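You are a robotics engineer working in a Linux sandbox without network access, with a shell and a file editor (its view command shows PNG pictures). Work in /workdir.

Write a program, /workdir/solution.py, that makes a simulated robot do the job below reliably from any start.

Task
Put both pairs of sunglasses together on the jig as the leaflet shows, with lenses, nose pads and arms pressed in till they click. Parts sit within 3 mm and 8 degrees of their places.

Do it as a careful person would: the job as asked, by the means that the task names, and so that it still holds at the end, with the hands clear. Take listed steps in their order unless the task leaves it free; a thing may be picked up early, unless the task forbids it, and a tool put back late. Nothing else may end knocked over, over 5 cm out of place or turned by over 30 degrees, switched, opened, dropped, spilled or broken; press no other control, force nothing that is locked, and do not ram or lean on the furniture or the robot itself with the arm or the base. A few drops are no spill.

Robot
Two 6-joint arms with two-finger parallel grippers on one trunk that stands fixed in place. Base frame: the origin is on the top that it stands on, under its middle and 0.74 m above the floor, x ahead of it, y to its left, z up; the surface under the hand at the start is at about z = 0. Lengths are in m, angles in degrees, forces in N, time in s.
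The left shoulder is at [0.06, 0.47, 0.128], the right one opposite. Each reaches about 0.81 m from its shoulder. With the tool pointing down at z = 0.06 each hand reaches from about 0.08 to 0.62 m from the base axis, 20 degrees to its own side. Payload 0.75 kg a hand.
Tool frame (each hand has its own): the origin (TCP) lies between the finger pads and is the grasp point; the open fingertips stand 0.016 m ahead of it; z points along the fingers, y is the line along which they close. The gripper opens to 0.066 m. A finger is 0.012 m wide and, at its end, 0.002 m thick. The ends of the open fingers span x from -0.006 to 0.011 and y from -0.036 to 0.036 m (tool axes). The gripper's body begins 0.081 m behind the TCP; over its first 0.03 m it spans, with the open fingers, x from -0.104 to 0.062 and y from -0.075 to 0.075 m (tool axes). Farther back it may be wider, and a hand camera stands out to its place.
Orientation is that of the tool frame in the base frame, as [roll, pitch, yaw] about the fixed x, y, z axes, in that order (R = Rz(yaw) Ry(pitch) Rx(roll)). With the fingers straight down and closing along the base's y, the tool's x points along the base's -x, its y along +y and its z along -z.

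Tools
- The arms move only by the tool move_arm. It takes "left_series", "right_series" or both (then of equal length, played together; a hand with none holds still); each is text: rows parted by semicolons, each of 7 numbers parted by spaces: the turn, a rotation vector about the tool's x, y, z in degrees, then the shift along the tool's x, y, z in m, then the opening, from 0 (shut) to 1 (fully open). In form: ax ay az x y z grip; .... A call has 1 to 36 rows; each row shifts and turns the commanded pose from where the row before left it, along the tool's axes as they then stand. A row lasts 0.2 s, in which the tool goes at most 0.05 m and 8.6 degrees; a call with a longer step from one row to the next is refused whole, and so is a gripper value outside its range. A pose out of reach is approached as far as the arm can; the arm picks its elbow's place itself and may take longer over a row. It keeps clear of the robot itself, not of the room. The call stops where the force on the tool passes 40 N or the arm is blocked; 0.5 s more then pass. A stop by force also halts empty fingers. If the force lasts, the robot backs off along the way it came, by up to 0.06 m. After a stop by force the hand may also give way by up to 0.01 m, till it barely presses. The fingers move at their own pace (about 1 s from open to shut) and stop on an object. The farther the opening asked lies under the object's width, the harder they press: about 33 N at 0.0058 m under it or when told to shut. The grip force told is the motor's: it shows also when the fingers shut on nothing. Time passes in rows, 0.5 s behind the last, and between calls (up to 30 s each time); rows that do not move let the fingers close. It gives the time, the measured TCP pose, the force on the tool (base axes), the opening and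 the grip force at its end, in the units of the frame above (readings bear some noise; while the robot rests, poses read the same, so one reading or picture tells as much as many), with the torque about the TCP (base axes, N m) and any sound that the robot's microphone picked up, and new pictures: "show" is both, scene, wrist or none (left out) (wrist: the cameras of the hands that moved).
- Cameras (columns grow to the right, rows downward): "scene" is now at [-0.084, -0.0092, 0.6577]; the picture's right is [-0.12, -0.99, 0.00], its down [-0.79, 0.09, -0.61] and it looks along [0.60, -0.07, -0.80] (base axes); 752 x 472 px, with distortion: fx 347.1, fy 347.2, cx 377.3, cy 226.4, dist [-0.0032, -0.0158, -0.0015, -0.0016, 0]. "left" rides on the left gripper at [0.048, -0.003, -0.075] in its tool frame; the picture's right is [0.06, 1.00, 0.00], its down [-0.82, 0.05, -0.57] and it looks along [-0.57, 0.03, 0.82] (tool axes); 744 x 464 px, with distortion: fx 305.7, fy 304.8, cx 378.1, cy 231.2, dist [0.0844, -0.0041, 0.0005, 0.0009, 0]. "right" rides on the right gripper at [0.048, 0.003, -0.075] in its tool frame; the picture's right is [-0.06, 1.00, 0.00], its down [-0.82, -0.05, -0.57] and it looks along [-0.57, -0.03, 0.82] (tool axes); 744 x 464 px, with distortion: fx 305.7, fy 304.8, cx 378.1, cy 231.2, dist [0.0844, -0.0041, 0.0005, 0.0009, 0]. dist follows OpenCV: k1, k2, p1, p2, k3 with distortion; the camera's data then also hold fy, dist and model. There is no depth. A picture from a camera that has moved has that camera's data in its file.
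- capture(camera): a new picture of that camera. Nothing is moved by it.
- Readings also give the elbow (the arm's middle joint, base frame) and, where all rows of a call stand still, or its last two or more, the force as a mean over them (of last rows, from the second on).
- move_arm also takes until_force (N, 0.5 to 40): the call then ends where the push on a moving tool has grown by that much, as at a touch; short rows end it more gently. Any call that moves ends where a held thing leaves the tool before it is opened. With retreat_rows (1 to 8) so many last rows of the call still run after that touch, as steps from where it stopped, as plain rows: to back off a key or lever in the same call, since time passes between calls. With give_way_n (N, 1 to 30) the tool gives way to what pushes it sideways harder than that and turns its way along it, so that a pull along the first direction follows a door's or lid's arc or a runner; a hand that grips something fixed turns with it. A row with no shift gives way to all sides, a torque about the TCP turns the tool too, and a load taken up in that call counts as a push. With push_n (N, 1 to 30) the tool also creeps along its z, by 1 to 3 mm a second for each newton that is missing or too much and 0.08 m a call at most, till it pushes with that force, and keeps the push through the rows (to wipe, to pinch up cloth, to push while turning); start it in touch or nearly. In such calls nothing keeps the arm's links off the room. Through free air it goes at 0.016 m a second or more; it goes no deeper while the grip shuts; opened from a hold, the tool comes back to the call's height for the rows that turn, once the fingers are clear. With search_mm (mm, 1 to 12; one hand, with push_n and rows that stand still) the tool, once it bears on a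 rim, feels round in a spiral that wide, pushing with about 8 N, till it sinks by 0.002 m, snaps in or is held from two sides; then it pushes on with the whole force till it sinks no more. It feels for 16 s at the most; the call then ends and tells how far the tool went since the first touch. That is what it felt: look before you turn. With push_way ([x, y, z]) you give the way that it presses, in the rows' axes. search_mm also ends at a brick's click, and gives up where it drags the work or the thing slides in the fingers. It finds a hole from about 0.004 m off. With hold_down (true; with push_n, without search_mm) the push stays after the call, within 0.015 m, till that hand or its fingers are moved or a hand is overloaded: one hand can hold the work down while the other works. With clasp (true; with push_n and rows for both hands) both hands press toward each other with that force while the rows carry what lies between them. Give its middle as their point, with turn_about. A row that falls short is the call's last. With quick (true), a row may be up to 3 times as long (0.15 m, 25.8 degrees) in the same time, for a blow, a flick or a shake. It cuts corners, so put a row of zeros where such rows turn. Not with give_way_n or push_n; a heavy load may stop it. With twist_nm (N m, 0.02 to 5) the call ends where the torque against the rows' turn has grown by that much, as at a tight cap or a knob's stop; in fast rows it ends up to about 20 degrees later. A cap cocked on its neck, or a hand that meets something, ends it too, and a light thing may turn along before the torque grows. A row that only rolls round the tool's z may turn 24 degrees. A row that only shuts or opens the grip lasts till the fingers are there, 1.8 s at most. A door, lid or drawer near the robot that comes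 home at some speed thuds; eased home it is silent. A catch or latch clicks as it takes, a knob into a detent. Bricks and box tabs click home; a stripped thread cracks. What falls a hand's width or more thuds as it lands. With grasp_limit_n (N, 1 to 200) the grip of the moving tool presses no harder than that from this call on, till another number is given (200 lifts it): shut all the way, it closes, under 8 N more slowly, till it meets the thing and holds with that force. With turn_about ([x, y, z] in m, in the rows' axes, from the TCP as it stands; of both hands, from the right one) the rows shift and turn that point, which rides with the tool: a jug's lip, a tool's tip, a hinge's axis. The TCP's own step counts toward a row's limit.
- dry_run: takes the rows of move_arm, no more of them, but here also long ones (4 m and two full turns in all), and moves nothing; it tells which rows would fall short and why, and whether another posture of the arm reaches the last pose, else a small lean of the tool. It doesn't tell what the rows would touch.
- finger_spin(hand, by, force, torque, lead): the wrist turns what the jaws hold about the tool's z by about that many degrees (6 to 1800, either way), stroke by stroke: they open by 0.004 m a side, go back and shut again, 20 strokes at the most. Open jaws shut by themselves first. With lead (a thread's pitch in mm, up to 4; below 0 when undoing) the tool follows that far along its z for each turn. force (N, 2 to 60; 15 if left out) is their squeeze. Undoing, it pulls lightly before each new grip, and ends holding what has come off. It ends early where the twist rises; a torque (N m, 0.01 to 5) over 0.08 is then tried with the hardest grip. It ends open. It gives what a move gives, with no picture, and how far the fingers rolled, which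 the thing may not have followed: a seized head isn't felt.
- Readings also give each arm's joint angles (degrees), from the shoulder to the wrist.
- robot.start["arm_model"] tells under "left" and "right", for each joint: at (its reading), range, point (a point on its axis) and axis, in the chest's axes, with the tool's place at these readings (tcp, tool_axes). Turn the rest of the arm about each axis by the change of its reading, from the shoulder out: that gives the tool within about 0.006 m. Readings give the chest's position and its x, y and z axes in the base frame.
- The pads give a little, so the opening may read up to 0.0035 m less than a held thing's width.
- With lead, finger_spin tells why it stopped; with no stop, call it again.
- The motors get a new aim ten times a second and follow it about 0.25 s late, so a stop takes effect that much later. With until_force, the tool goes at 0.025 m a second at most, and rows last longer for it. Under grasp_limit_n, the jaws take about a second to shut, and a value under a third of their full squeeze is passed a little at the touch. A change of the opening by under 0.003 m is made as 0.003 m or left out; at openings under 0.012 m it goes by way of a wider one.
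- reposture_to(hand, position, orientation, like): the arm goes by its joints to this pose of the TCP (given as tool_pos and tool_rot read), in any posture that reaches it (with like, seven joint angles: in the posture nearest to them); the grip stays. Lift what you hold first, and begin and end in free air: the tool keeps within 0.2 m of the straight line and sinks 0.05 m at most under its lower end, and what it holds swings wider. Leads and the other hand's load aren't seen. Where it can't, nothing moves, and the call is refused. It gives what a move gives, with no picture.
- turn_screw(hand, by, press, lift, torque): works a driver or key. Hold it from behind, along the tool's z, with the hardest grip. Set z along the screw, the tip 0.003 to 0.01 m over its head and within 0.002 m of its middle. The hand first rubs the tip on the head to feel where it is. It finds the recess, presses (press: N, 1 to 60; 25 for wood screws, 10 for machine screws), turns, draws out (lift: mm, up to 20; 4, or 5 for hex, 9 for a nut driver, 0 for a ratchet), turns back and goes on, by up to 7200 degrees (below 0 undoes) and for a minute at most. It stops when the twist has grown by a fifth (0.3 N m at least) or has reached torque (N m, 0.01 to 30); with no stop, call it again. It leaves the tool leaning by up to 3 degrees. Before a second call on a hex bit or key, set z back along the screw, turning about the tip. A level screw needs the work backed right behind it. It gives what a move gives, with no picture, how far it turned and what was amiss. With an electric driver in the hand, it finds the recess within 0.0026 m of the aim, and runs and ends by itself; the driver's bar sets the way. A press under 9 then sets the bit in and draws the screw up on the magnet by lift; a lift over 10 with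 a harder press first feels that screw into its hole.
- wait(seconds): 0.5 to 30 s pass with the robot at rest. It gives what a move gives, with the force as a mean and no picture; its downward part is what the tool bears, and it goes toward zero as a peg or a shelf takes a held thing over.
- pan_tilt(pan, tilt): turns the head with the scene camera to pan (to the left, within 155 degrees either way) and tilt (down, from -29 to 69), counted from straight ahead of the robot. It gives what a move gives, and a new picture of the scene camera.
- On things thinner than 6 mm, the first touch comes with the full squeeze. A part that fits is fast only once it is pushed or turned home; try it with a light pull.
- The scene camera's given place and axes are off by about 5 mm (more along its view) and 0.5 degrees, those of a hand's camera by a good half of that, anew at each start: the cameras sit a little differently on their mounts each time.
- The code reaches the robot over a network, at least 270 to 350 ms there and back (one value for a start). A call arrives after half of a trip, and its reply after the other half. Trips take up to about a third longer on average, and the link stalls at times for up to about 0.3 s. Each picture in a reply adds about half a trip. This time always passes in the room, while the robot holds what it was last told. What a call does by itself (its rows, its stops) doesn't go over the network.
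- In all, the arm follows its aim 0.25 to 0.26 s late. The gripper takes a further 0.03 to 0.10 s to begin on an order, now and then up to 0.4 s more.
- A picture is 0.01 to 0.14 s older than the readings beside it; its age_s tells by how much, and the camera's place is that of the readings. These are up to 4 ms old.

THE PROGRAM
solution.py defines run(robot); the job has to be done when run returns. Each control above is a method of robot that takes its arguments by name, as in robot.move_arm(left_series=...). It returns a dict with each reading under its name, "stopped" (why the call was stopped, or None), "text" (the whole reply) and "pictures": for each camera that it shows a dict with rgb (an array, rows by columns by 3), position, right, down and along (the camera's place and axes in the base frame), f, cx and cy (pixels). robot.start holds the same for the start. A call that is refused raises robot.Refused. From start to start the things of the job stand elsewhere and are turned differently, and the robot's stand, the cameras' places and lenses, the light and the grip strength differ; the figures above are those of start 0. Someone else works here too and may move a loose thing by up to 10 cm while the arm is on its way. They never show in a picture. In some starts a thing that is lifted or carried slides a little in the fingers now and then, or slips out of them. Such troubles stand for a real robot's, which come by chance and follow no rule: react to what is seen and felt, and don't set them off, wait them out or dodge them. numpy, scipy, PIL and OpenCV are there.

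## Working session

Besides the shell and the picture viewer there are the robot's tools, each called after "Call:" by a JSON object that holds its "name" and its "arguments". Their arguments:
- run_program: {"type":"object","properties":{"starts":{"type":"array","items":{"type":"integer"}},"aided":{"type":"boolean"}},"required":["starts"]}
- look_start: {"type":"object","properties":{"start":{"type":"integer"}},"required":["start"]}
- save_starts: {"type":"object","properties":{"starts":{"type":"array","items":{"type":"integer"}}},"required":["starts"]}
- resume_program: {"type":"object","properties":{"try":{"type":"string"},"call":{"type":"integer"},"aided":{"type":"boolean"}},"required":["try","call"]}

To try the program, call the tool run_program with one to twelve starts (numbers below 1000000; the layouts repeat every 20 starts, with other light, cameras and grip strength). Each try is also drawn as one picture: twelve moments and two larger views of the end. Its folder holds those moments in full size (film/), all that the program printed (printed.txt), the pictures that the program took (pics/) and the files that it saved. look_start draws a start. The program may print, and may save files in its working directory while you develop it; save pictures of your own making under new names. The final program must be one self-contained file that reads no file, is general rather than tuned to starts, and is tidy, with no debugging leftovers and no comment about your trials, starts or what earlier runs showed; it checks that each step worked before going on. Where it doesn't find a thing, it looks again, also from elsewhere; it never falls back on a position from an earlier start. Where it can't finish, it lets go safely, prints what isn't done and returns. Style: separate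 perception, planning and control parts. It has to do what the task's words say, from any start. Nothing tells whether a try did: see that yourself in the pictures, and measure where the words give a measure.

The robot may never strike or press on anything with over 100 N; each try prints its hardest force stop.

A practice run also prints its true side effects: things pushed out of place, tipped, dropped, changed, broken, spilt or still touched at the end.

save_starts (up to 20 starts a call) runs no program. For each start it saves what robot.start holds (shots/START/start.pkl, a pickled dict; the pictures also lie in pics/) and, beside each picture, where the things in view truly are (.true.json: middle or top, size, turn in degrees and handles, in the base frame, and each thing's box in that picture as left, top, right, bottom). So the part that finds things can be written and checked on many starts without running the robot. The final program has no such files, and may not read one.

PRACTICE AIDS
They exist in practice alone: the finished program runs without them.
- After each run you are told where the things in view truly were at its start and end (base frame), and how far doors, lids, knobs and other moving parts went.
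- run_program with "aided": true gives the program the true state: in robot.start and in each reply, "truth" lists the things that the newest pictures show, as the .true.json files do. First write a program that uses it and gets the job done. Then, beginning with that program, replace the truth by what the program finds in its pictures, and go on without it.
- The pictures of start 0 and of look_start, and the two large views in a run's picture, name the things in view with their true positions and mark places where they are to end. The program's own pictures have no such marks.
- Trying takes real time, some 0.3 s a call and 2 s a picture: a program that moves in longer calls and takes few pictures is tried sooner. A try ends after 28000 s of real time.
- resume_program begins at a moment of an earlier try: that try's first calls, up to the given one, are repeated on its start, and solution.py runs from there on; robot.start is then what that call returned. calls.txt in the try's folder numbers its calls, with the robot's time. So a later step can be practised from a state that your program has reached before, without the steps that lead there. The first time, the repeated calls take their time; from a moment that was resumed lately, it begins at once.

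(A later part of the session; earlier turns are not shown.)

View /workdir/runs/061_start293/film.png

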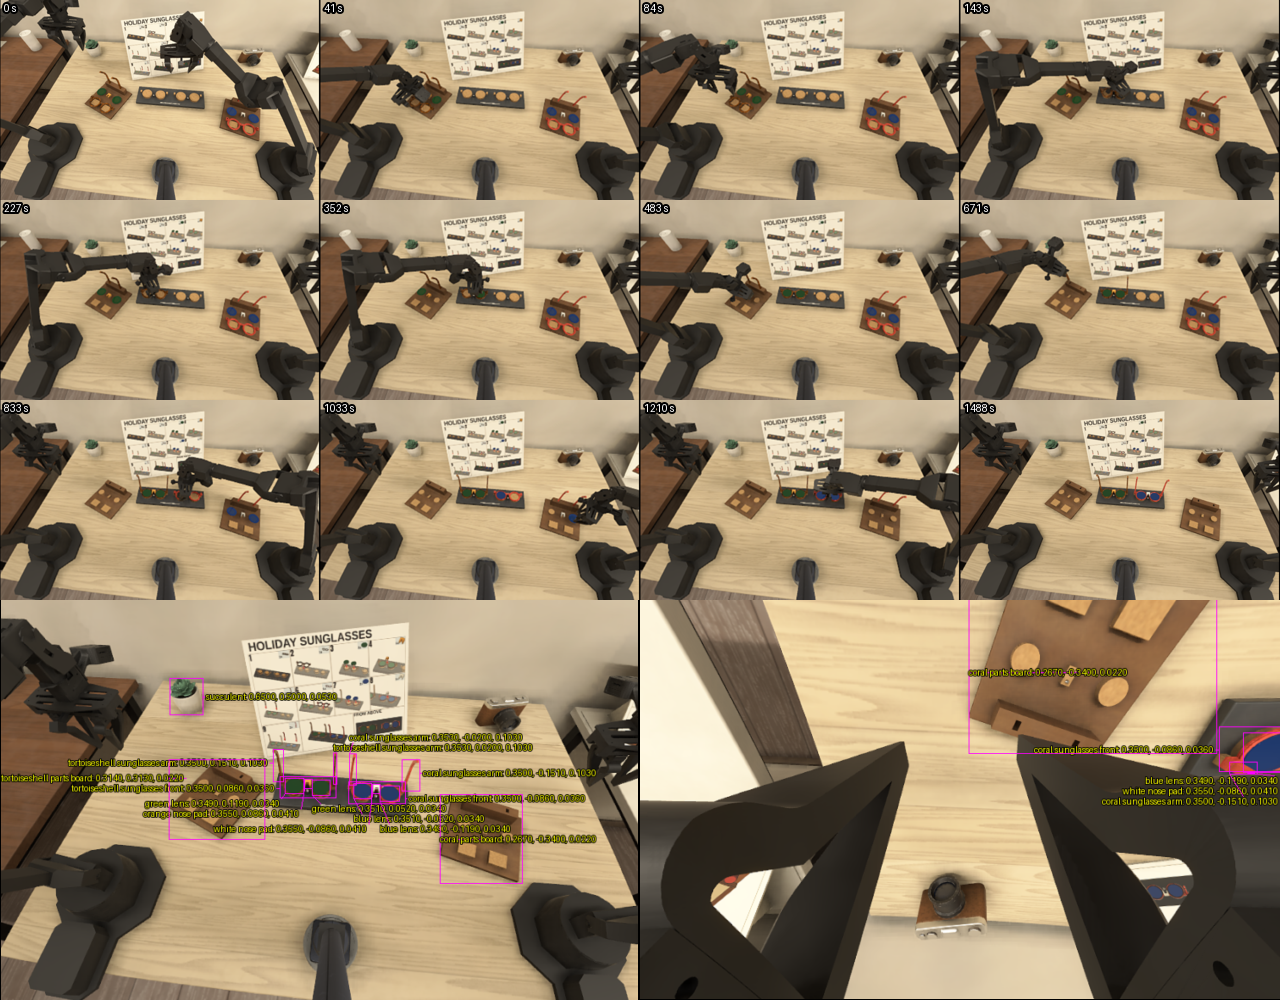

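Call:
{"name": "run_program", "arguments": {"starts": [304,305,306,307,308,309,310,311,312,313,314,315]}}

```text
start 304: the program ran to its end; ended at 1511 s after 722 calls; force stops 0; side effects: none; picture: runs/062_start304/film.png
truly, at the start (base frame, m): tortoiseshell sunglasses front middle [0.104, 0.225, 0.026], turned -89.0 degrees; coral sunglasses front middle [0.258, -0.427, 0.026], turned -86.0 degrees; green lens middle [0.166, 0.276, 0.023], turned -89.0 degrees; green lens middle [0.168, 0.176, 0.023], turned -89.0 degrees; orange nose pad middle [0.166, 0.226, 0.025], turned -89.0 degrees; tortoiseshell sunglasses arm middle [0.211, 0.261, 0.08], turned -89.0 degrees; tortoiseshell sunglasses arm middle [0.211, 0.191, 0.08], turned -89.0 degrees; blue lens middle [0.317, -0.373, 0.023], turned -86.0 degrees; blue lens middle [0.324, -0.472, 0.023], turned -86.0 degrees; white nose pad middle [0.32, -0.423, 0.025], turned -86.0 degrees; coral sunglasses arm middle [0.362, -0.384, 0.08], turned -86.0 degrees; coral sunglasses arm middle [0.367, -0.454, 0.08], turned -86.0 degrees; sunglasses jig middle [0.2, -0.1, 0.018], turned -90.0 degrees; leaflet middle [0.469, -0.03, 0.133], turned -78.0 degrees; tortoiseshell parts board middle [0.159, 0.225, 0.022], turned -89.0 degrees; succulent middle [0.5, 0.4, 0.053], turned -75.0 degrees
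truly, at the end (base frame, m): tortoiseshell sunglasses front middle [0.2, -0.014, 0.036], turned -90.0 degrees; coral sunglasses front middle [0.2, -0.185, 0.036], turned -92.0 degrees; green lens middle [0.2, 0.019, 0.034], turned 78.0 degrees; green lens middle [0.2, -0.048, 0.034], turned 103.0 degrees; orange nose pad middle [0.205, -0.014, 0.041], turned -90.0 degrees; tortoiseshell sunglasses arm middle [0.201, 0.051, 0.103], turned -89.0 degrees; tortoiseshell sunglasses arm middle [0.202, -0.08, 0.103], turned -88.0 degrees; blue lens middle [0.201, -0.152, 0.034], turned 76.0 degrees; blue lens middle [0.199, -0.219, 0.034], turned 131.0 degrees; white nose pad middle [0.205, -0.186, 0.041], turned -91.0 degrees; coral sunglasses arm middle [0.203, -0.12, 0.103], turned -89.0 degrees; coral sunglasses arm middle [0.2, -0.251, 0.103], turned -88.0 degrees; coral parts board middle [0.311, -0.423, 0.022], turned -86.0 degrees; succulent middle [0.5, 0.4, 0.053], turned -75.0 degrees; tortoiseshell parts board middle [0.156, 0.225, 0.022], turned -89.0 degrees; camera middle [0.51, -0.57, 0.044], turned -75.0 degrees
Both pairs are put together.

start 305: the program ran to its end; ended at 1437 s after 710 calls; force stops 0; side effects: none; picture: runs/062_start305/film.png
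truly, at the start (base frame, m): tortoiseshell sunglasses front middle [0.311, 0.254, 0.026], turned -72.0 degrees; coral sunglasses front middle [0.21, -0.344, 0.026], turned -99.0 degrees; green lens middle [0.355, 0.321, 0.023], turned -72.0 degrees; green lens middle [0.386, 0.226, 0.023], turned -72.0 degrees; orange nose pad middle [0.37, 0.273, 0.025], turned -72.0 degrees; tortoiseshell sunglasses arm middle [0.401, 0.32, 0.08], turned -72.0 degrees; tortoiseshell sunglasses arm middle [0.423, 0.254, 0.08], turned -72.0 degrees; blue lens middle [0.28, -0.304, 0.023], turned -99.0 degrees; blue lens middle [0.264, -0.403, 0.023], turned -99.0 degrees; white nose pad middle [0.272, -0.354, 0.025], turned -99.0 degrees; coral sunglasses arm middle [0.321, -0.326, 0.08], turned -99.0 degrees; coral sunglasses arm middle [0.31, -0.395, 0.08], turned -99.0 degrees; tortoiseshell parts board middle [0.363, 0.271, 0.022], turned -72.0 degrees; sunglasses jig middle [0.35, -0.05, 0.018], turned -90.0 degrees; leaflet middle [0.596, -0.147, 0.133], turned -93.0 degrees; coral parts board middle [0.264, -0.352, 0.022], turned -99.0 degrees
truly, at the end (base frame, m): tortoiseshell sunglasses front middle [0.351, 0.036, 0.036], turned -90.0 degrees; coral sunglasses front middle [0.35, -0.136, 0.036], turned -90.0 degrees; green lens middle [0.351, 0.069, 0.034], turned 78.0 degrees; green lens middle [0.35, 0.002, 0.034], turned 102.0 degrees; orange nose pad middle [0.356, 0.036, 0.041], turned -90.0 degrees; tortoiseshell sunglasses arm middle [0.352, 0.101, 0.103], turned -90.0 degrees; tortoiseshell sunglasses arm middle [0.352, -0.03, 0.103], turned -91.0 degrees; blue lens middle [0.35, -0.102, 0.034], turned 78.0 degrees; blue lens middle [0.35, -0.169, 0.034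], turned 132.0 degrees; white nose pad middle [0.355, -0.136, 0.041], turned -90.0 degrees; coral sunglasses arm middle [0.351, -0.07, 0.103], turned -90.0 degrees; coral sunglasses arm middle [0.351, -0.202, 0.103], turned -88.0 degrees; coral parts board middle [0.262, -0.353, 0.022], turned -99.0 degrees; tortoiseshell parts board middle [0.364, 0.271, 0.022], turned -72.0 degrees; succulent middle [0.65, 0.45, 0.053], turned -75.0 degrees
Both pairs are put together.

start 306: the program ran to its end; ended at 1618 s after 746 calls; force stops 0; side effects: none; picture: runs/062_start306/film.png
truly, at the start (base frame, m): tortoiseshell sunglasses front middle [0.31, 0.257, 0.026], turned -98.0 degrees; coral sunglasses front middle [0.321, -0.46, 0.026], turned -66.0 degrees; green lens middle [0.38, 0.297, 0.023], turned -98.0 degrees; green lens middle [0.365, 0.198, 0.023], turned -98.0 degrees; orange nose pad middle [0.372, 0.248, 0.025], turned -98.0 degrees; tortoiseshell sunglasses arm middle [0.421, 0.276, 0.08], turned -98.0 degrees; tortoiseshell sunglasses arm middle [0.411, 0.206, 0.08], turned -98.0 degrees; blue lens middle [0.358, -0.389, 0.023], turned -66.0 degrees; blue lens middle [0.399, -0.48, 0.023], turned -66.0 degrees; white nose pad middle [0.378, -0.434, 0.025], turned -66.0 degrees; coral sunglasses arm middle [0.405, -0.384, 0.08], turned -66.0 degrees; coral sunglasses arm middle [0.433, -0.448, 0.08], turned -66.0 degrees; sunglasses jig middle [0.35, -0.1, 0.018], turned -90.0 degrees; tortoiseshell parts board middle [0.365, 0.249, 0.022], turned -98.0 degrees; leaflet middle [0.635, 0.019, 0.133], turned -84.0 degrees; coral parts board middle [0.371, -0.438, 0.022], turned -66.0 degrees
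truly, at the end (base frame, m): tortoiseshell sunglasses front middle [0.35, -0.014, 0.036], turned -89.0 degrees; coral sunglasses front middle [0.35, -0.186, 0.036], turned -91.0 degrees; green lens middle [0.349, 0.019, 0.034], turned -131.0 degrees; green lens middle [0.351, -0.048, 0.034], turned 103.0 degrees; orange nose pad middle [0.355, -0.014, 0.041], turned -89.0 degrees; tortoiseshell sunglasses arm middle [0.35, 0.051, 0.103], turned -90.0 degrees; tortoiseshell sunglasses arm middle [0.353, -0.08, 0.103], turned -89.0 degrees; blue lens middle [0.351, -0.152, 0.034], turned 76.0 degrees; blue lens middle [0.349, -0.219, 0.034], turned 132.0 degrees; white nose pad middle [0.355, -0.186, 0.041], turned -91.0 degrees; coral sunglasses arm middle [0.353, -0.12, 0.103], turned -91.0 degrees; coral sunglasses arm middle [0.35, -0.252, 0.103], turned -89.0 degrees; coral parts board middle [0.371, -0.438, 0.022], turned -66.0 degrees; tortoiseshell parts board middle [0.364, 0.249, 0.022], turned -99.0 degrees; sunglasses jig middle [0.35, -0.1, 0.018], turned -90.0 degrees; succulent middle [0.65, 0.4, 0.053], turned -75.0 degrees
Both pairs are put together.

start 307: the program ran to its end; ended at 1365 s after 694 calls; force stops 0; side effects: none; picture: runs/062_start307/film.png
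truly, at the start (base frame, m): tortoiseshell sunglasses front middle [0.177, 0.286, 0.026], turned -72.0 degrees; coral sunglasses front middle [0.22, -0.312, 0.026], turned -73.0 degrees; green lens middle [0.221, 0.353, 0.023], turned -72.0 degrees; green lens middle [0.252, 0.257, 0.023], turned -72.0 degrees; orange nose pad middle [0.236, 0.305, 0.025], turned -72.0 degrees; tortoiseshell sunglasses arm middle [0.268, 0.352, 0.08], turned -72.0 degrees; tortoiseshell sunglasses arm middle [0.289, 0.285, 0.08], turned -72.0 degrees; blue lens middle [0.265, -0.246, 0.023], turned -73.0 degrees; blue lens middle [0.295, -0.341, 0.023], turned -73.0 degrees; white nose pad middle [0.28, -0.294, 0.025], turned -73.0 degrees; coral sunglasses arm middle [0.312, -0.247, 0.08], turned -73.0 degrees; coral sunglasses arm middle [0.333, -0.314, 0.08], turned -73.0 degrees; sunglasses jig middle [0.35, 0.0, 0.018], turned -90.0 degrees; tortoiseshell parts board middle [0.229, 0.303, 0.022], turned -72.0 degrees; coral parts board middle [0.273, -0.296, 0.022], turned -73.0 degrees; leaflet middle [0.633, 0.084, 0.133], turned -91.0 degrees
truly, at the end (base frame, m): tortoiseshell sunglasses front middle [0.351, 0.086, 0.036], turned -90.0 degrees; coral sunglasses front middle [0.35, -0.086, 0.036], turned -90.0 degrees; green lens middle [0.35, 0.119, 0.034], turned 78.0 degrees; green lens middle [0.351, 0.052, 0.034], turned 104.0 degrees; orange nose pad middle [0.356, 0.086, 0.041], turned -89.0 degrees; tortoiseshell sunglasses arm middle [0.352, 0.151, 0.103], turned -88.0 degrees; tortoiseshell sunglasses arm middle [0.352, 0.021, 0.103], turned -90.0 degrees; blue lens middle [0.35, -0.052, 0.034], turned 77.0 degrees; blue lens middle [0.35, -0.119, 0.034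], turned 132.0 degrees; white nose pad middle [0.355, -0.086, 0.041], turned -90.0 degrees; coral sunglasses arm middle [0.352, -0.02, 0.103], turned -90.0 degrees; coral sunglasses arm middle [0.351, -0.152, 0.103], turned -90.0 degrees; tortoiseshell parts board middle [0.231, 0.306, 0.022], turned -71.0 degrees; coral parts board middle [0.271, -0.294, 0.022], turned -72.0 degrees; succulent middle [0.65, 0.5, 0.053], turned -75.0 degrees
Both pairs are put together.

start 308: the program ran to its end; ended at 1308 s after 655 calls; force stops 0; side effects: none; picture: runs/062_start308/film.png
truly, at the start (base frame, m): tortoiseshell sunglasses front middle [0.34, 0.211, 0.026], turned -52.0 degrees; coral sunglasses front middle [0.208, -0.409, 0.026], turned -97.0 degrees; green lens middle [0.359, 0.289, 0.023], turned -52.0 degrees; green lens middle [0.421, 0.211, 0.023], turned -52.0 degrees; orange nose pad middle [0.389, 0.25, 0.025], turned -52.0 degrees; tortoiseshell sunglasses arm middle [0.403, 0.305, 0.08], turned -52.0 degrees; tortoiseshell sunglasses arm middle [0.446, 0.25, 0.08], turned -52.0 degrees; blue lens middle [0.277, -0.367, 0.023], turned -97.0 degrees; blue lens middle [0.264, -0.466, 0.023], turned -97.0 degrees; white nose pad middle [0.27, -0.417, 0.025], turned -97.0 degrees; coral sunglasses arm middle [0.319, -0.387, 0.08], turned -97.0 degrees; coral sunglasses arm middle [0.31, -0.457, 0.08], turned -97.0 degrees; sunglasses jig middle [0.35, -0.1, 0.018], turned -90.0 degrees; leaflet middle [0.543, -0.132, 0.133], turned -91.0 degrees; tortoiseshell parts board middle [0.384, 0.245, 0.022], turned -52.0 degrees; coral parts board middle [0.263, -0.416, 0.022], turned -97.0 degrees
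truly, at the end (base frame, m): tortoiseshell sunglasses front middle [0.351, -0.015, 0.036], turned -90.0 degrees; coral sunglasses front middle [0.351, -0.186, 0.036], turned -90.0 degrees; green lens middle [0.35, 0.019, 0.034], turned -119.0 degrees; green lens middle [0.351, -0.048, 0.034], turned 103.0 degrees; orange nose pad middle [0.356, -0.015, 0.041], turned -89.0 degrees; tortoiseshell sunglasses arm middle [0.352, 0.05, 0.103], turned -88.0 degrees; tortoiseshell sunglasses arm middle [0.353, -0.08, 0.103], turned -90.0 degrees; blue lens middle [0.351, -0.152, 0.034], turned 77.0 degrees; blue lens middle [0.35, -0.219, 0.034], turned 131.0 degrees; white nose pad middle [0.356, -0.186, 0.041], turned -91.0 degrees; coral sunglasses arm middle [0.352, -0.12, 0.103], turned -90.0 degrees; coral sunglasses arm middle [0.352, -0.251, 0.103], turned -90.0 degrees; coral parts board middle [0.262, -0.417, 0.022], turned -98.0 degrees; tortoiseshell parts board middle [0.383, 0.245, 0.022], turned -52.0 degrees; sunglasses jig middle [0.35, -0.1, 0.018], turned -90.0 degrees; leaflet middle [0.543, -0.132, 0.133], turned -91.0 degrees
Both pairs are put together.

start 309: the program ran to its end; ended at 1460 s after 714 calls; force stops 0; side effects: none; picture: runs/062_start309/film.png
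truly, at the start (base frame, m): tortoiseshell sunglasses front middle [0.132, 0.188, 0.026], turned -88.0 degrees; coral sunglasses front middle [0.27, -0.431, 0.026], turned -70.0 degrees; green lens middle [0.194, 0.24, 0.023], turned -88.0 degrees; green lens middle [0.197, 0.14, 0.023], turned -88.0 degrees; orange nose pad middle [0.195, 0.19, 0.025], turned -88.0 degrees; tortoiseshell sunglasses arm middle [0.238, 0.227, 0.08], turned -88.0 degrees; tortoiseshell sunglasses arm middle [0.241, 0.157, 0.08], turned -88.0 degrees; blue lens middle [0.312, -0.362, 0.023], turned -70.0 degrees; blue lens middle [0.347, -0.456, 0.023], turned -70.0 degrees; white nose pad middle [0.329, -0.409, 0.025], turned -70.0 degrees; coral sunglasses arm middle [0.359, -0.361, 0.08], turned -70.0 degrees; coral sunglasses arm middle [0.383, -0.427, 0.08], turned -70.0 degrees; sunglasses jig middle [0.3, -0.1, 0.018], turned -90.0 degrees; tortoiseshell parts board middle [0.187, 0.19, 0.022], turned -88.0 degrees; leaflet middle [0.588, -0.098, 0.133], turned -96.0 degrees; coral parts board middle [0.322, -0.412, 0.022], turned -70.0 degrees
truly, at the end (base frame, m): tortoiseshell sunglasses front middle [0.3, -0.015, 0.036], turned -90.0 degrees; coral sunglasses front middle [0.3, -0.184, 0.036], turned -91.0 degrees; green lens middle [0.3, 0.018, 0.034], turned 72.0 degrees; green lens middle [0.3, -0.049, 0.034], turned 102.0 degrees; orange nose pad middle [0.305, -0.015, 0.041], turned -90.0 degrees; tortoiseshell sunglasses arm middle [0.301, 0.05, 0.103], turned -90.0 degrees; tortoiseshell sunglasses arm middle [0.302, -0.081, 0.103], turned -90.0 degrees; blue lens middle [0.3, -0.151, 0.034], turned 77.0 degrees; blue lens middle [0.299, -0.218, 0.034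], turned 130.0 degrees; white nose pad middle [0.305, -0.184, 0.041], turned -91.0 degrees; coral sunglasses arm middle [0.302, -0.119, 0.103], turned -89.0 degrees; coral sunglasses arm middle [0.301, -0.25, 0.103], turned -88.0 degrees; coral parts board middle [0.321, -0.413, 0.022], turned -70.0 degrees; tortoiseshell parts board middle [0.187, 0.192, 0.022], turned -87.0 degrees; succulent middle [0.6, 0.4, 0.053], turned -75.0 degrees; sunglasses jig middle [0.3, -0.1, 0.018], turned -90.0 degrees
Both pairs are put together.

start 310: the program ran to its end; ended at 1458 s after 715 calls; force stops 0; side effects: none; picture: runs/062_start310/film.png
truly, at the start (base frame, m): tortoiseshell sunglasses front middle [0.334, 0.317, 0.026], turned -101.0 degrees; coral sunglasses front middle [0.232, -0.345, 0.026], turned -72.0 degrees; green lens middle [0.405, 0.354, 0.023], turned -101.0 degrees; green lens middle [0.387, 0.256, 0.023], turned -101.0 degrees; orange nose pad middle [0.395, 0.305, 0.025], turned -101.0 degrees; tortoiseshell sunglasses arm middle [0.446, 0.331, 0.08], turned -101.0 degrees; tortoiseshell sunglasses arm middle [0.433, 0.262, 0.08], turned -101.0 degrees; blue lens middle [0.277, -0.279, 0.023], turned -72.0 degrees; blue lens middle [0.308, -0.374, 0.023], turned -72.0 degrees; white nose pad middle [0.292, -0.326, 0.025], turned -72.0 degrees; coral sunglasses arm middle [0.324, -0.28, 0.08], turned -72.0 degrees; coral sunglasses arm middle [0.345, -0.346, 0.08], turned -72.0 degrees; sunglasses jig middle [0.35, 0.0, 0.018], turned -90.0 degrees; tortoiseshell parts board middle [0.388, 0.306, 0.022], turned -101.0 degrees; leaflet middle [0.63, 0.106, 0.133], turned -88.0 degrees; coral parts board middle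 [0.285, -0.329, 0.022], turned -72.0 degrees
truly, at the end (base frame, m): tortoiseshell sunglasses front middle [0.35, 0.086, 0.036], turned -90.0 degrees; coral sunglasses front middle [0.35, -0.084, 0.036], turned -91.0 degrees; green lens middle [0.35, 0.12, 0.034], turned 77.0 degrees; green lens middle [0.35, 0.053, 0.034], turned 102.0 degrees; orange nose pad middle [0.355, 0.086, 0.041], turned -90.0 degrees; tortoiseshell sunglasses arm middle [0.352, 0.151, 0.103], turned -90.0 degrees; tortoiseshell sunglasses arm middle [0.351, 0.02, 0.103], turned -89.0 degrees; blue lens middle [0.351, -0.051, 0.034], turned 76.0 degrees; blue lens middle [0.349, -0.118, 0.034], turned 132.0 degrees; white nose pad middle [0.355, -0.084, 0.041], turned -92.0 degrees; coral sunglasses arm middle [0.353, -0.019, 0.103], turned -89.0 degrees; coral sunglasses arm middle [0.35, -0.15, 0.103], turned -88.0 degrees; coral parts board middle [0.284, -0.33, 0.022], turned -72.0 degrees; tortoiseshell parts board middle [0.386, 0.309, 0.022], turned -100.0 degrees; succulent middle [0.65, 0.5, 0.053], turned -75.0 degrees
Both pairs are put together.

start 311: the program ran to its end; ended at 1725 s after 806 calls; force stops 0; side effects: none; picture: runs/062_start311/film.png
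truly, at the start (base frame, m): tortoiseshell sunglasses front middle [0.31, 0.445, 0.026], turned -122.0 degrees; coral sunglasses front middle [0.173, -0.23, 0.026], turned -79.0 degrees; green lens middle [0.39, 0.455, 0.023], turned -122.0 degrees; green lens middle [0.337, 0.37, 0.023], turned -122.0 degrees; orange nose pad middle [0.363, 0.413, 0.025], turned -122.0 degrees; tortoiseshell sunglasses arm middle [0.419, 0.419, 0.08], turned -122.0 degrees; tortoiseshell sunglasses arm middle [0.382, 0.359, 0.08], turned -122.0 degrees; blue lens middle [0.225, -0.169, 0.023], turned -79.0 degrees; blue lens middle [0.245, -0.267, 0.023], turned -79.0 degrees; white nose pad middle [0.235, -0.218, 0.025], turned -79.0 degrees; coral sunglasses arm middle [0.271, -0.175, 0.08], turned -79.0 degrees; coral sunglasses arm middle [0.285, -0.243, 0.08], turned -79.0 degrees; sunglasses jig middle [0.35, 0.1, 0.018], turned -90.0 degrees; tortoiseshell parts board middle [0.357, 0.417, 0.022], turned -122.0 degrees; coral parts board middle [0.227, -0.219, 0.022], turned -79.0 degrees; leaflet middle [0.588, 0.046, 0.133], turned -106.0 degrees
truly, at the end (base frame, m): tortoiseshell sunglasses front middle [0.35, 0.186, 0.036], turned -89.0 degrees; coral sunglasses front middle [0.35, 0.014, 0.036], turned -91.0 degrees; green lens middle [0.35, 0.219, 0.034], turned 78.0 degrees; green lens middle [0.35, 0.152, 0.034], turned 103.0 degrees; orange nose pad middle [0.355, 0.186, 0.041], turned -89.0 degrees; tortoiseshell sunglasses arm middle [0.351, 0.252, 0.103], turned -90.0 degrees; tortoiseshell sunglasses arm middle [0.352, 0.12, 0.103], turned -88.0 degrees; blue lens middle [0.35, 0.048, 0.034], turned 77.0 degrees; blue lens middle [0.349, -0.019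, 0.034], turned -48.0 degrees; white nose pad middle [0.355, 0.014, 0.041], turned -90.0 degrees; coral sunglasses arm middle [0.352, 0.079, 0.103], turned -90.0 degrees; coral sunglasses arm middle [0.351, -0.052, 0.103], turned -89.0 degrees; tortoiseshell parts board middle [0.356, 0.416, 0.022], turned -122.0 degrees; coral parts board middle [0.227, -0.218, 0.022], turned -78.0 degrees; sunglasses jig middle [0.35, 0.1, 0.018], turned -90.0 degrees
The tortoiseshell front needs another try: stopped in row 4 (left hand): the held thing left the tool; the commanded pose is now the measured one.
Both pairs are put together.

start 312: the program ran to its end; ended at 1460 s after 710 calls; force stops 0; side effects: none; picture: runs/062_start312/film.png
truly, at the start (base frame, m): tortoiseshell sunglasses front middle [0.199, 0.218, 0.026], turned -67.0 degrees; coral sunglasses front middle [0.23, -0.448, 0.026], turned -65.0 degrees; green lens middle [0.238, 0.289, 0.023], turned -67.0 degrees; green lens middle [0.277, 0.197, 0.023], turned -67.0 degrees; orange nose pad middle [0.257, 0.243, 0.025], turned -67.0 degrees; tortoiseshell sunglasses arm middle [0.284, 0.292, 0.08], turned -67.0 degrees; tortoiseshell sunglasses arm middle [0.312, 0.228, 0.08], turned -67.0 degrees; blue lens middle [0.266, -0.376, 0.023], turned -65.0 degrees; blue lens middle [0.308, -0.467, 0.023], turned -65.0 degrees; white nose pad middle [0.286, -0.422, 0.025], turned -65.0 degrees; coral sunglasses arm middle [0.312, -0.371, 0.08], turned -65.0 degrees; coral sunglasses arm middle [0.342, -0.435, 0.08], turned -65.0 degrees; sunglasses jig middle [0.25, -0.1, 0.018], turned -90.0 degrees; leaflet middle [0.548, -0.035, 0.133], turned -88.0 degrees; tortoiseshell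 parts board middle [0.25, 0.24, 0.022], turned -67.0 degrees; coral parts board middle [0.28, -0.425, 0.022], turned -65.0 degrees
truly, at the end (base frame, m): tortoiseshell sunglasses front middle [0.25, -0.014, 0.036], turned -91.0 degrees; coral sunglasses front middle [0.25, -0.185, 0.036], turned -89.0 degrees; green lens middle [0.251, 0.019, 0.034], turned 89.0 degrees; green lens middle [0.249, -0.048, 0.034], turned 101.0 degrees; orange nose pad middle [0.255, -0.014, 0.041], turned -91.0 degrees; tortoiseshell sunglasses arm middle [0.253, 0.051, 0.103], turned -90.0 degrees; tortoiseshell sunglasses arm middle [0.25, -0.08, 0.103], turned -90.0 degrees; blue lens middle [0.249, -0.152, 0.034], turned 78.0 degrees; blue lens middle [0.25, -0.219, 0.034], turned 133.0 degrees; white nose pad middle [0.255, -0.185, 0.041], turned -89.0 degrees; coral sunglasses arm middle [0.25, -0.12, 0.103], turned -90.0 degrees; coral sunglasses arm middle [0.252, -0.251, 0.103], turned -89.0 degrees; coral parts board middle [0.279, -0.427, 0.022], turned -65.0 degrees; tortoiseshell parts board middle [0.251, 0.24, 0.022], turned -67.0 degrees; succulent middle [0.55, 0.4, 0.053], turned -75.0 degrees; camera middle [0.56, -0.57, 0.044], turned -75.0 degrees
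Both pairs are put together.

start 313: the program ran to its end; ended at 1391 s after 690 calls; force stops 0; side effects: none; picture: runs/062_start313/film.png
truly, at the start (base frame, m): tortoiseshell sunglasses front middle [0.264, 0.336, 0.026], turned -115.0 degrees; coral sunglasses front middle [0.214, -0.323, 0.026], turned -107.0 degrees; green lens middle [0.342, 0.355, 0.023], turned -115.0 degrees; green lens middle [0.3, 0.264, 0.023], turned -115.0 degrees; orange nose pad middle [0.321, 0.31, 0.025], turned -115.0 degrees; tortoiseshell sunglasses arm middle [0.376, 0.323, 0.08], turned -115.0 degrees; tortoiseshell sunglasses arm middle [0.347, 0.259, 0.08], turned -115.0 degrees; blue lens middle [0.288, -0.293, 0.023], turned -107.0 degrees; blue lens middle [0.26, -0.389, 0.023], turned -107.0 degrees; white nose pad middle [0.274, -0.341, 0.025], turned -107.0 degrees; coral sunglasses arm middle [0.326, -0.32, 0.08], turned -107.0 degrees; sunglasses jig middle [0.35, 0.0, 0.018], turned -90.0 degrees; tortoiseshell parts board middle [0.314, 0.313, 0.022], turned -115.0 degrees; leaflet middle [0.604, 0.047, 0.133], turned -73.0 degrees; succulent middle [0.65, 0.5, 0.053], turned -75.0 degrees; coral parts board middle [0.267, -0.339, 0.022], turned -107.0 degrees
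truly, at the end (base frame, m): tortoiseshell sunglasses front middle [0.35, 0.086, 0.036], turned -89.0 degrees; coral sunglasses front middle [0.35, -0.085, 0.036], turned -91.0 degrees; green lens middle [0.349, 0.119, 0.034], turned 79.0 degrees; green lens middle [0.351, 0.052, 0.034], turned 102.0 degrees; orange nose pad middle [0.355, 0.086, 0.041], turned -88.0 degrees; tortoiseshell sunglasses arm middle [0.35, 0.151, 0.103], turned -89.0 degrees; tortoiseshell sunglasses arm middle [0.353, 0.02, 0.103], turned -88.0 degrees; blue lens middle [0.351, -0.051, 0.034], turned 78.0 degrees; blue lens middle [0.349, -0.118, 0.034], turned 130.0 degrees; white nose pad middle [0.356, -0.085, 0.041], turned -92.0 degrees; coral sunglasses arm middle [0.353, -0.02, 0.103], turned -91.0 degrees; coral sunglasses arm middle [0.35, -0.151, 0.103], turned -88.0 degrees; coral parts board middle [0.267, -0.341, 0.022], turned -107.0 degrees; tortoiseshell parts board middle [0.313, 0.313, 0.022], turned -115.0 degrees; succulent middle [0.65, 0.5, 0.053], turned -75.0 degrees
Both pairs are put together.

start 314: the program ran to its end; ended at 1538 s after 775 calls; force stops 0; side effects: none; picture: runs/062_start314/film.png
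truly, at the start (base frame, m): tortoiseshell sunglasses front middle [0.22, 0.2, 0.026], turned -87.0 degrees; coral sunglasses front middle [0.205, -0.429, 0.026], turned -98.0 degrees; green lens middle [0.28, 0.254, 0.023], turned -87.0 degrees; green lens middle [0.286, 0.154, 0.023], turned -87.0 degrees; orange nose pad middle [0.282, 0.204, 0.025], turned -87.0 degrees; tortoiseshell sunglasses arm middle [0.325, 0.241, 0.08], turned -87.0 degrees; tortoiseshell sunglasses arm middle [0.329, 0.171, 0.08], turned -87.0 degrees; blue lens middle [0.275, -0.388, 0.023], turned -98.0 degrees; blue lens middle [0.26, -0.487, 0.023], turned -98.0 degrees; white nose pad middle [0.267, -0.438, 0.025], turned -98.0 degrees; coral sunglasses arm middle [0.316, -0.41, 0.08], turned -98.0 degrees; coral sunglasses arm middle [0.306, -0.479, 0.08], turned -98.0 degrees; sunglasses jig middle [0.35, -0.1, 0.018], turned -90.0 degrees; tortoiseshell parts board middle [0.275, 0.203, 0.022], turned -87.0 degrees; leaflet middle [0.569, -0.207, 0.133], turned -92.0 degrees; coral parts board middle [0.259, -0.437, 0.022], turned -98.0 degrees
truly, at the end (base frame, m): tortoiseshell sunglasses front middle [0.35, -0.016, 0.036], turned -90.0 degrees; coral sunglasses front middle [0.35, -0.186, 0.036], turned -91.0 degrees; green lens middle [0.35, 0.018, 0.034], turned -132.0 degrees; green lens middle [0.351, -0.049, 0.034], turned 102.0 degrees; orange nose pad middle [0.356, -0.016, 0.041], turned -90.0 degrees; tortoiseshell sunglasses arm middle [0.351, 0.049, 0.103], turned -88.0 degrees; tortoiseshell sunglasses arm middle [0.352, -0.081, 0.103], turned -91.0 degrees; blue lens middle [0.35, -0.152, 0.034], turned 77.0 degrees; blue lens middle [0.35, -0.219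, 0.034], turned 132.0 degrees; white nose pad middle [0.355, -0.186, 0.041], turned -91.0 degrees; coral sunglasses arm middle [0.352, -0.12, 0.103], turned -90.0 degrees; coral sunglasses arm middle [0.351, -0.252, 0.103], turned -88.0 degrees; coral parts board middle [0.261, -0.436, 0.022], turned -99.0 degrees; tortoiseshell parts board middle [0.273, 0.204, 0.022], turned -86.0 degrees; leaflet middle [0.569, -0.207, 0.133], turned -92.0 degrees; sunglasses jig middle [0.35, -0.1, 0.018], turned -90.0 degrees
Both pairs are put together.

start 315: the program ran to its end; ended at 1549 s after 788 calls; force stops 0; side effects: none; picture: runs/062_start315/film.png
truly, at the start (base frame, m): tortoiseshell sunglasses front middle [0.145, 0.253, 0.026], turned -80.0 degrees; coral sunglasses front middle [0.202, -0.369, 0.026], turned -78.0 degrees; green lens middle [0.198, 0.314, 0.023], turned -80.0 degrees; green lens middle [0.216, 0.215, 0.023], turned -80.0 degrees; orange nose pad middle [0.206, 0.264, 0.025], turned -80.0 degrees; tortoiseshell sunglasses arm middle [0.244, 0.307, 0.08], turned -80.0 degrees; tortoiseshell sunglasses arm middle [0.256, 0.238, 0.08], turned -80.0 degrees; blue lens middle [0.252, -0.306, 0.023], turned -78.0 degrees; blue lens middle [0.274, -0.404, 0.023], turned -78.0 degrees; white nose pad middle [0.262, -0.355, 0.025], turned -78.0 degrees; coral sunglasses arm middle [0.299, -0.311, 0.08], turned -78.0 degrees; coral sunglasses arm middle [0.314, -0.38, 0.08], turned -78.0 degrees; sunglasses jig middle [0.3, -0.05, 0.018], turned -90.0 degrees; leaflet middle [0.588, 0.009, 0.133], turned -91.0 degrees; tortoiseshell parts board middle [0.199, 0.263, 0.022], turned -80.0 degrees; coral parts board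 middle [0.255, -0.357, 0.022], turned -78.0 degrees
truly, at the end (base frame, m): tortoiseshell sunglasses front middle [0.3, 0.036, 0.036], turned -90.0 degrees; coral sunglasses front middle [0.3, -0.136, 0.036], turned -90.0 degrees; green lens middle [0.3, 0.069, 0.034], turned 80.0 degrees; green lens middle [0.3, 0.002, 0.034], turned 103.0 degrees; orange nose pad middle [0.305, 0.036, 0.041], turned -90.0 degrees; tortoiseshell sunglasses arm middle [0.301, 0.101, 0.103], turned -89.0 degrees; tortoiseshell sunglasses arm middle [0.302, -0.029, 0.103], turned -91.0 degrees; blue lens middle [0.3, -0.102, 0.034], turned 80.0 degrees; blue lens middle [0.3, -0.169, 0.034], turned 131.0 degrees; white nose pad middle [0.306, -0.136, 0.041], turned -90.0 degrees; coral sunglasses arm middle [0.302, -0.07, 0.103], turned -90.0 degrees; coral sunglasses arm middle [0.302, -0.202, 0.103], turned -88.0 degrees; coral parts board middle [0.25, -0.357, 0.022], turned -77.0 degrees; tortoiseshell parts board middle [0.199, 0.264, 0.022], turned -79.0 degrees; succulent middle [0.6, 0.45, 0.053], turned -75.0 degrees; camera middle [0.61, -0.52, 0.044], turned -75.0 degrees
The tortoiseshell front is out of its nest and has to be set back.
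Both pairs are put together.
```

```bash
cd /workdir; cmp solution.py runs/062_start315/solution.py && cmp solution.py runs/061_start292/solution.py && echo same; cp solution.py final_v2.py; grep -n 'open(\|import \|truth\|#dev' solution.py; cat runs/062_start315/printed.txt; ls runs/062_start315/pics | grep -c png; ls runs/062_start315/pics | grep png | sed -n '1,100p' | tr '\n' ' '
```

```text
same
6:import contextlib
7:import dataclasses
8:import itertools
9:import re
11:import cv2
12:import numpy as np
13:from scipy.spatial import ConvexHull
14:from scipy.spatial.transform import Rotation
The tortoiseshell front is out of its nest and has to be set back.
Both pairs are put together.
158
000_left.png 000_right.png 000_scene.png 003_left.png 007_right.png 008_scene.png 009_scene.png 010_scene.png 014_left.png 018_left.png 024_left.png 026_left.png 035_left.png 047_left.png 052_left.png 054_left.png 059_left.png 067_left.png 077_left.png 083_left.png 086_left.png 089_left.png 102_left.png 107_left.png 109_left.png 112_left.png 121_left.png 126_left.png 147_left.png 154_left.png 157_left.png 159_left.png 164_left.png 172_left.png 176_left.png 179_left.png 184_left.png 187_left.png 191_left.png 212_left.png 217_left.png 219_left.png 225_left.png 237_left.png 241_left.png 244_left.png 249_left.png 251_left.png 267_left.png 271_left.png 274_left.png 279_left.png 281_left.png 288_left.png 297_left.png 301_left.png 303_left.png 307_left.png 319_left.png 322_left.png 332_left.png 337_left.png 339_left.png 347_left.png 354_left.png 357_left.png 359_left.png 362_left.png 365_left.png 369_left.png 373_left.png 383_left.png 387_left.png 392_left.png 394_left.png 397_left.png 407_left.png 410_left.png 412_left.png 414_left.png 417_left.png 425_left.png 435_left.png 440_left.png 445_right.png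 448_right.png 481_right.png 483_right.png 489_right.png 498_right.png 502_right.png 504_right.png 508_right.png 519_right.png 523_right.png 528_right.png 531_right.png 538_right.png 543_right.png 545_right.png 
```

View /workdir/runs/062_start315/film.png

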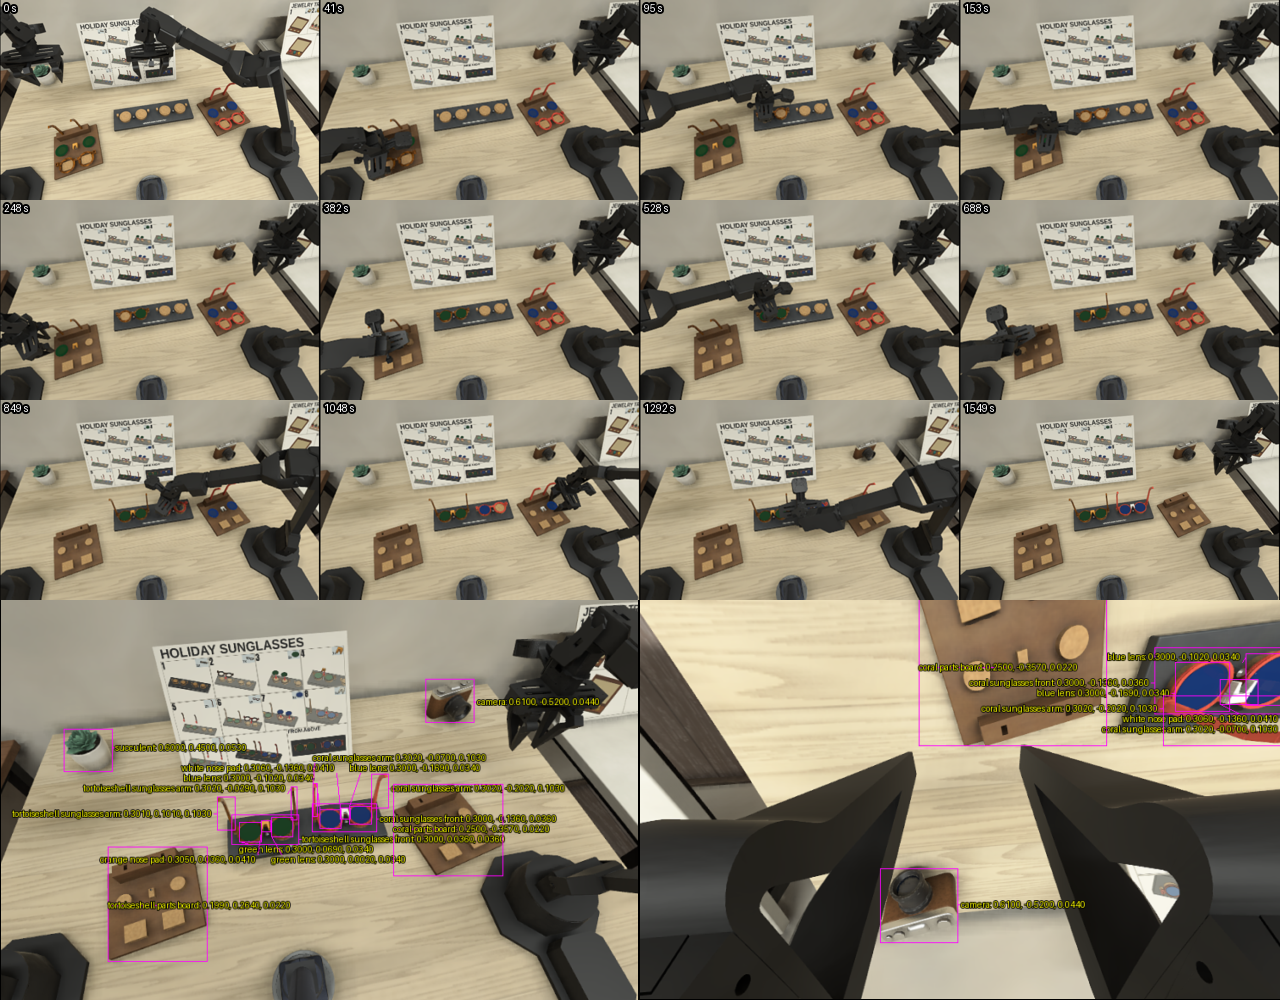

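```bash
cd /workdir; python - <<'EOF'
import cv2,numpy as np
ims=[]
for n in (237,249,251,267,271,274,279,297,322):
    im=cv2.imread(f'runs/062_start315/pics/{n:03d}_left.png')[::-1,::-1].copy()
    im=cv2.resize(im,None,fx=.7,fy=.7,interpolation=cv2.INTER_AREA);cv2.putText(im,str(n),(5,20),0,.7,(0,255,255),2);ims.append(im)
cv2.imwrite('v315.png',np.vstack([np.hstack(ims[k:k+3]) for k in (0,3,6)]))
EOF
```

```text
(no output)
```

View /workdir/v315.png

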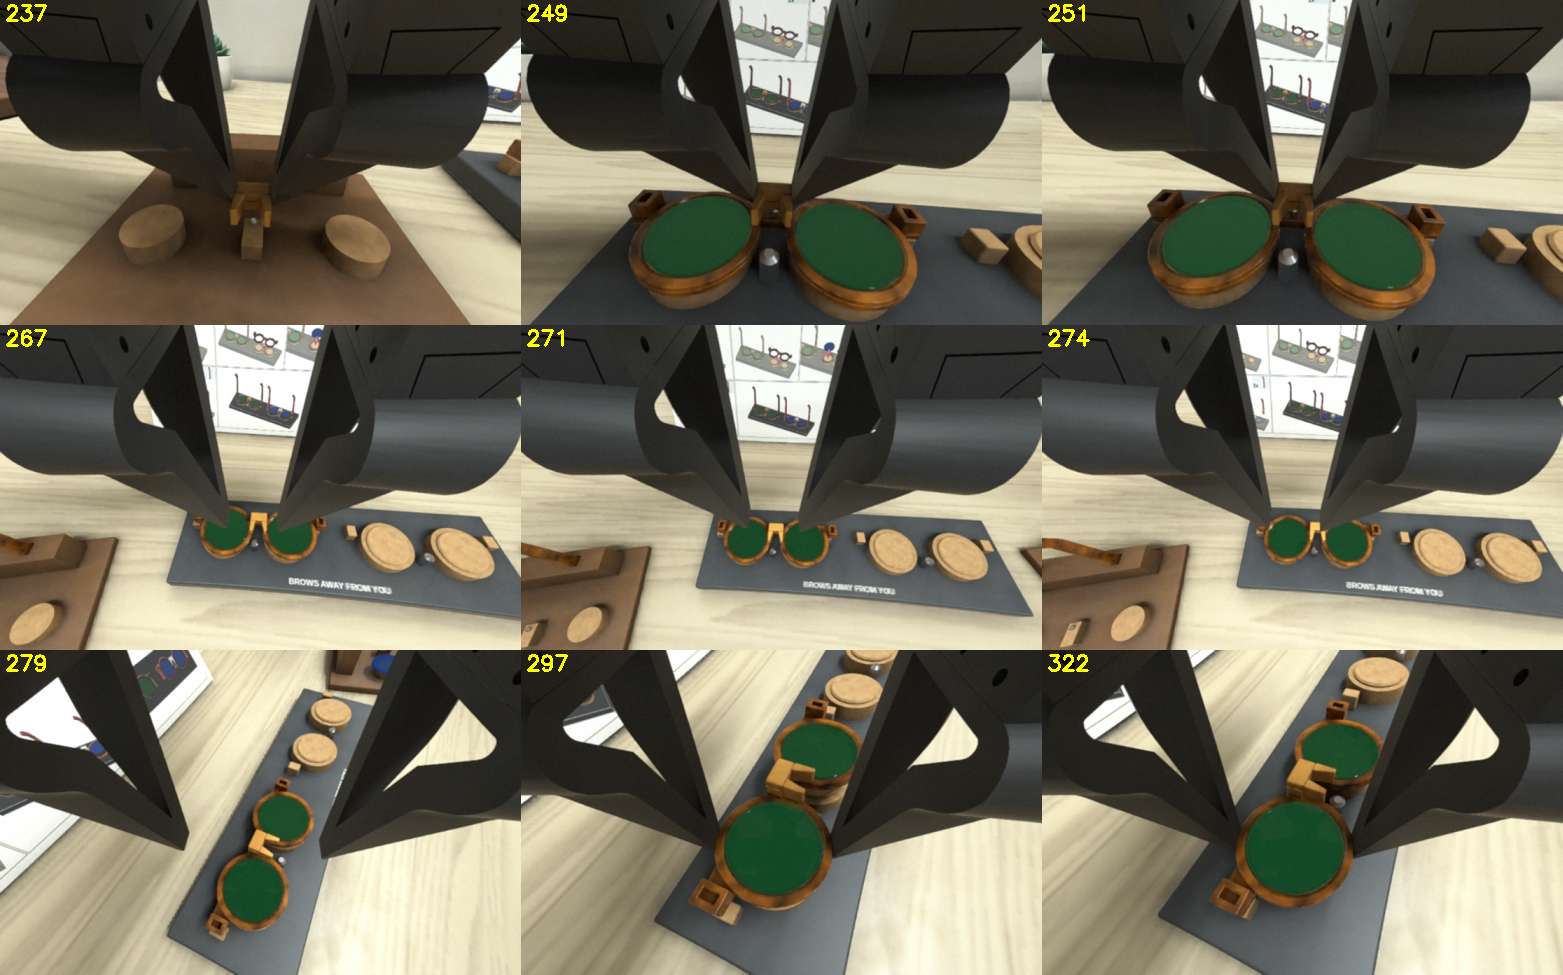

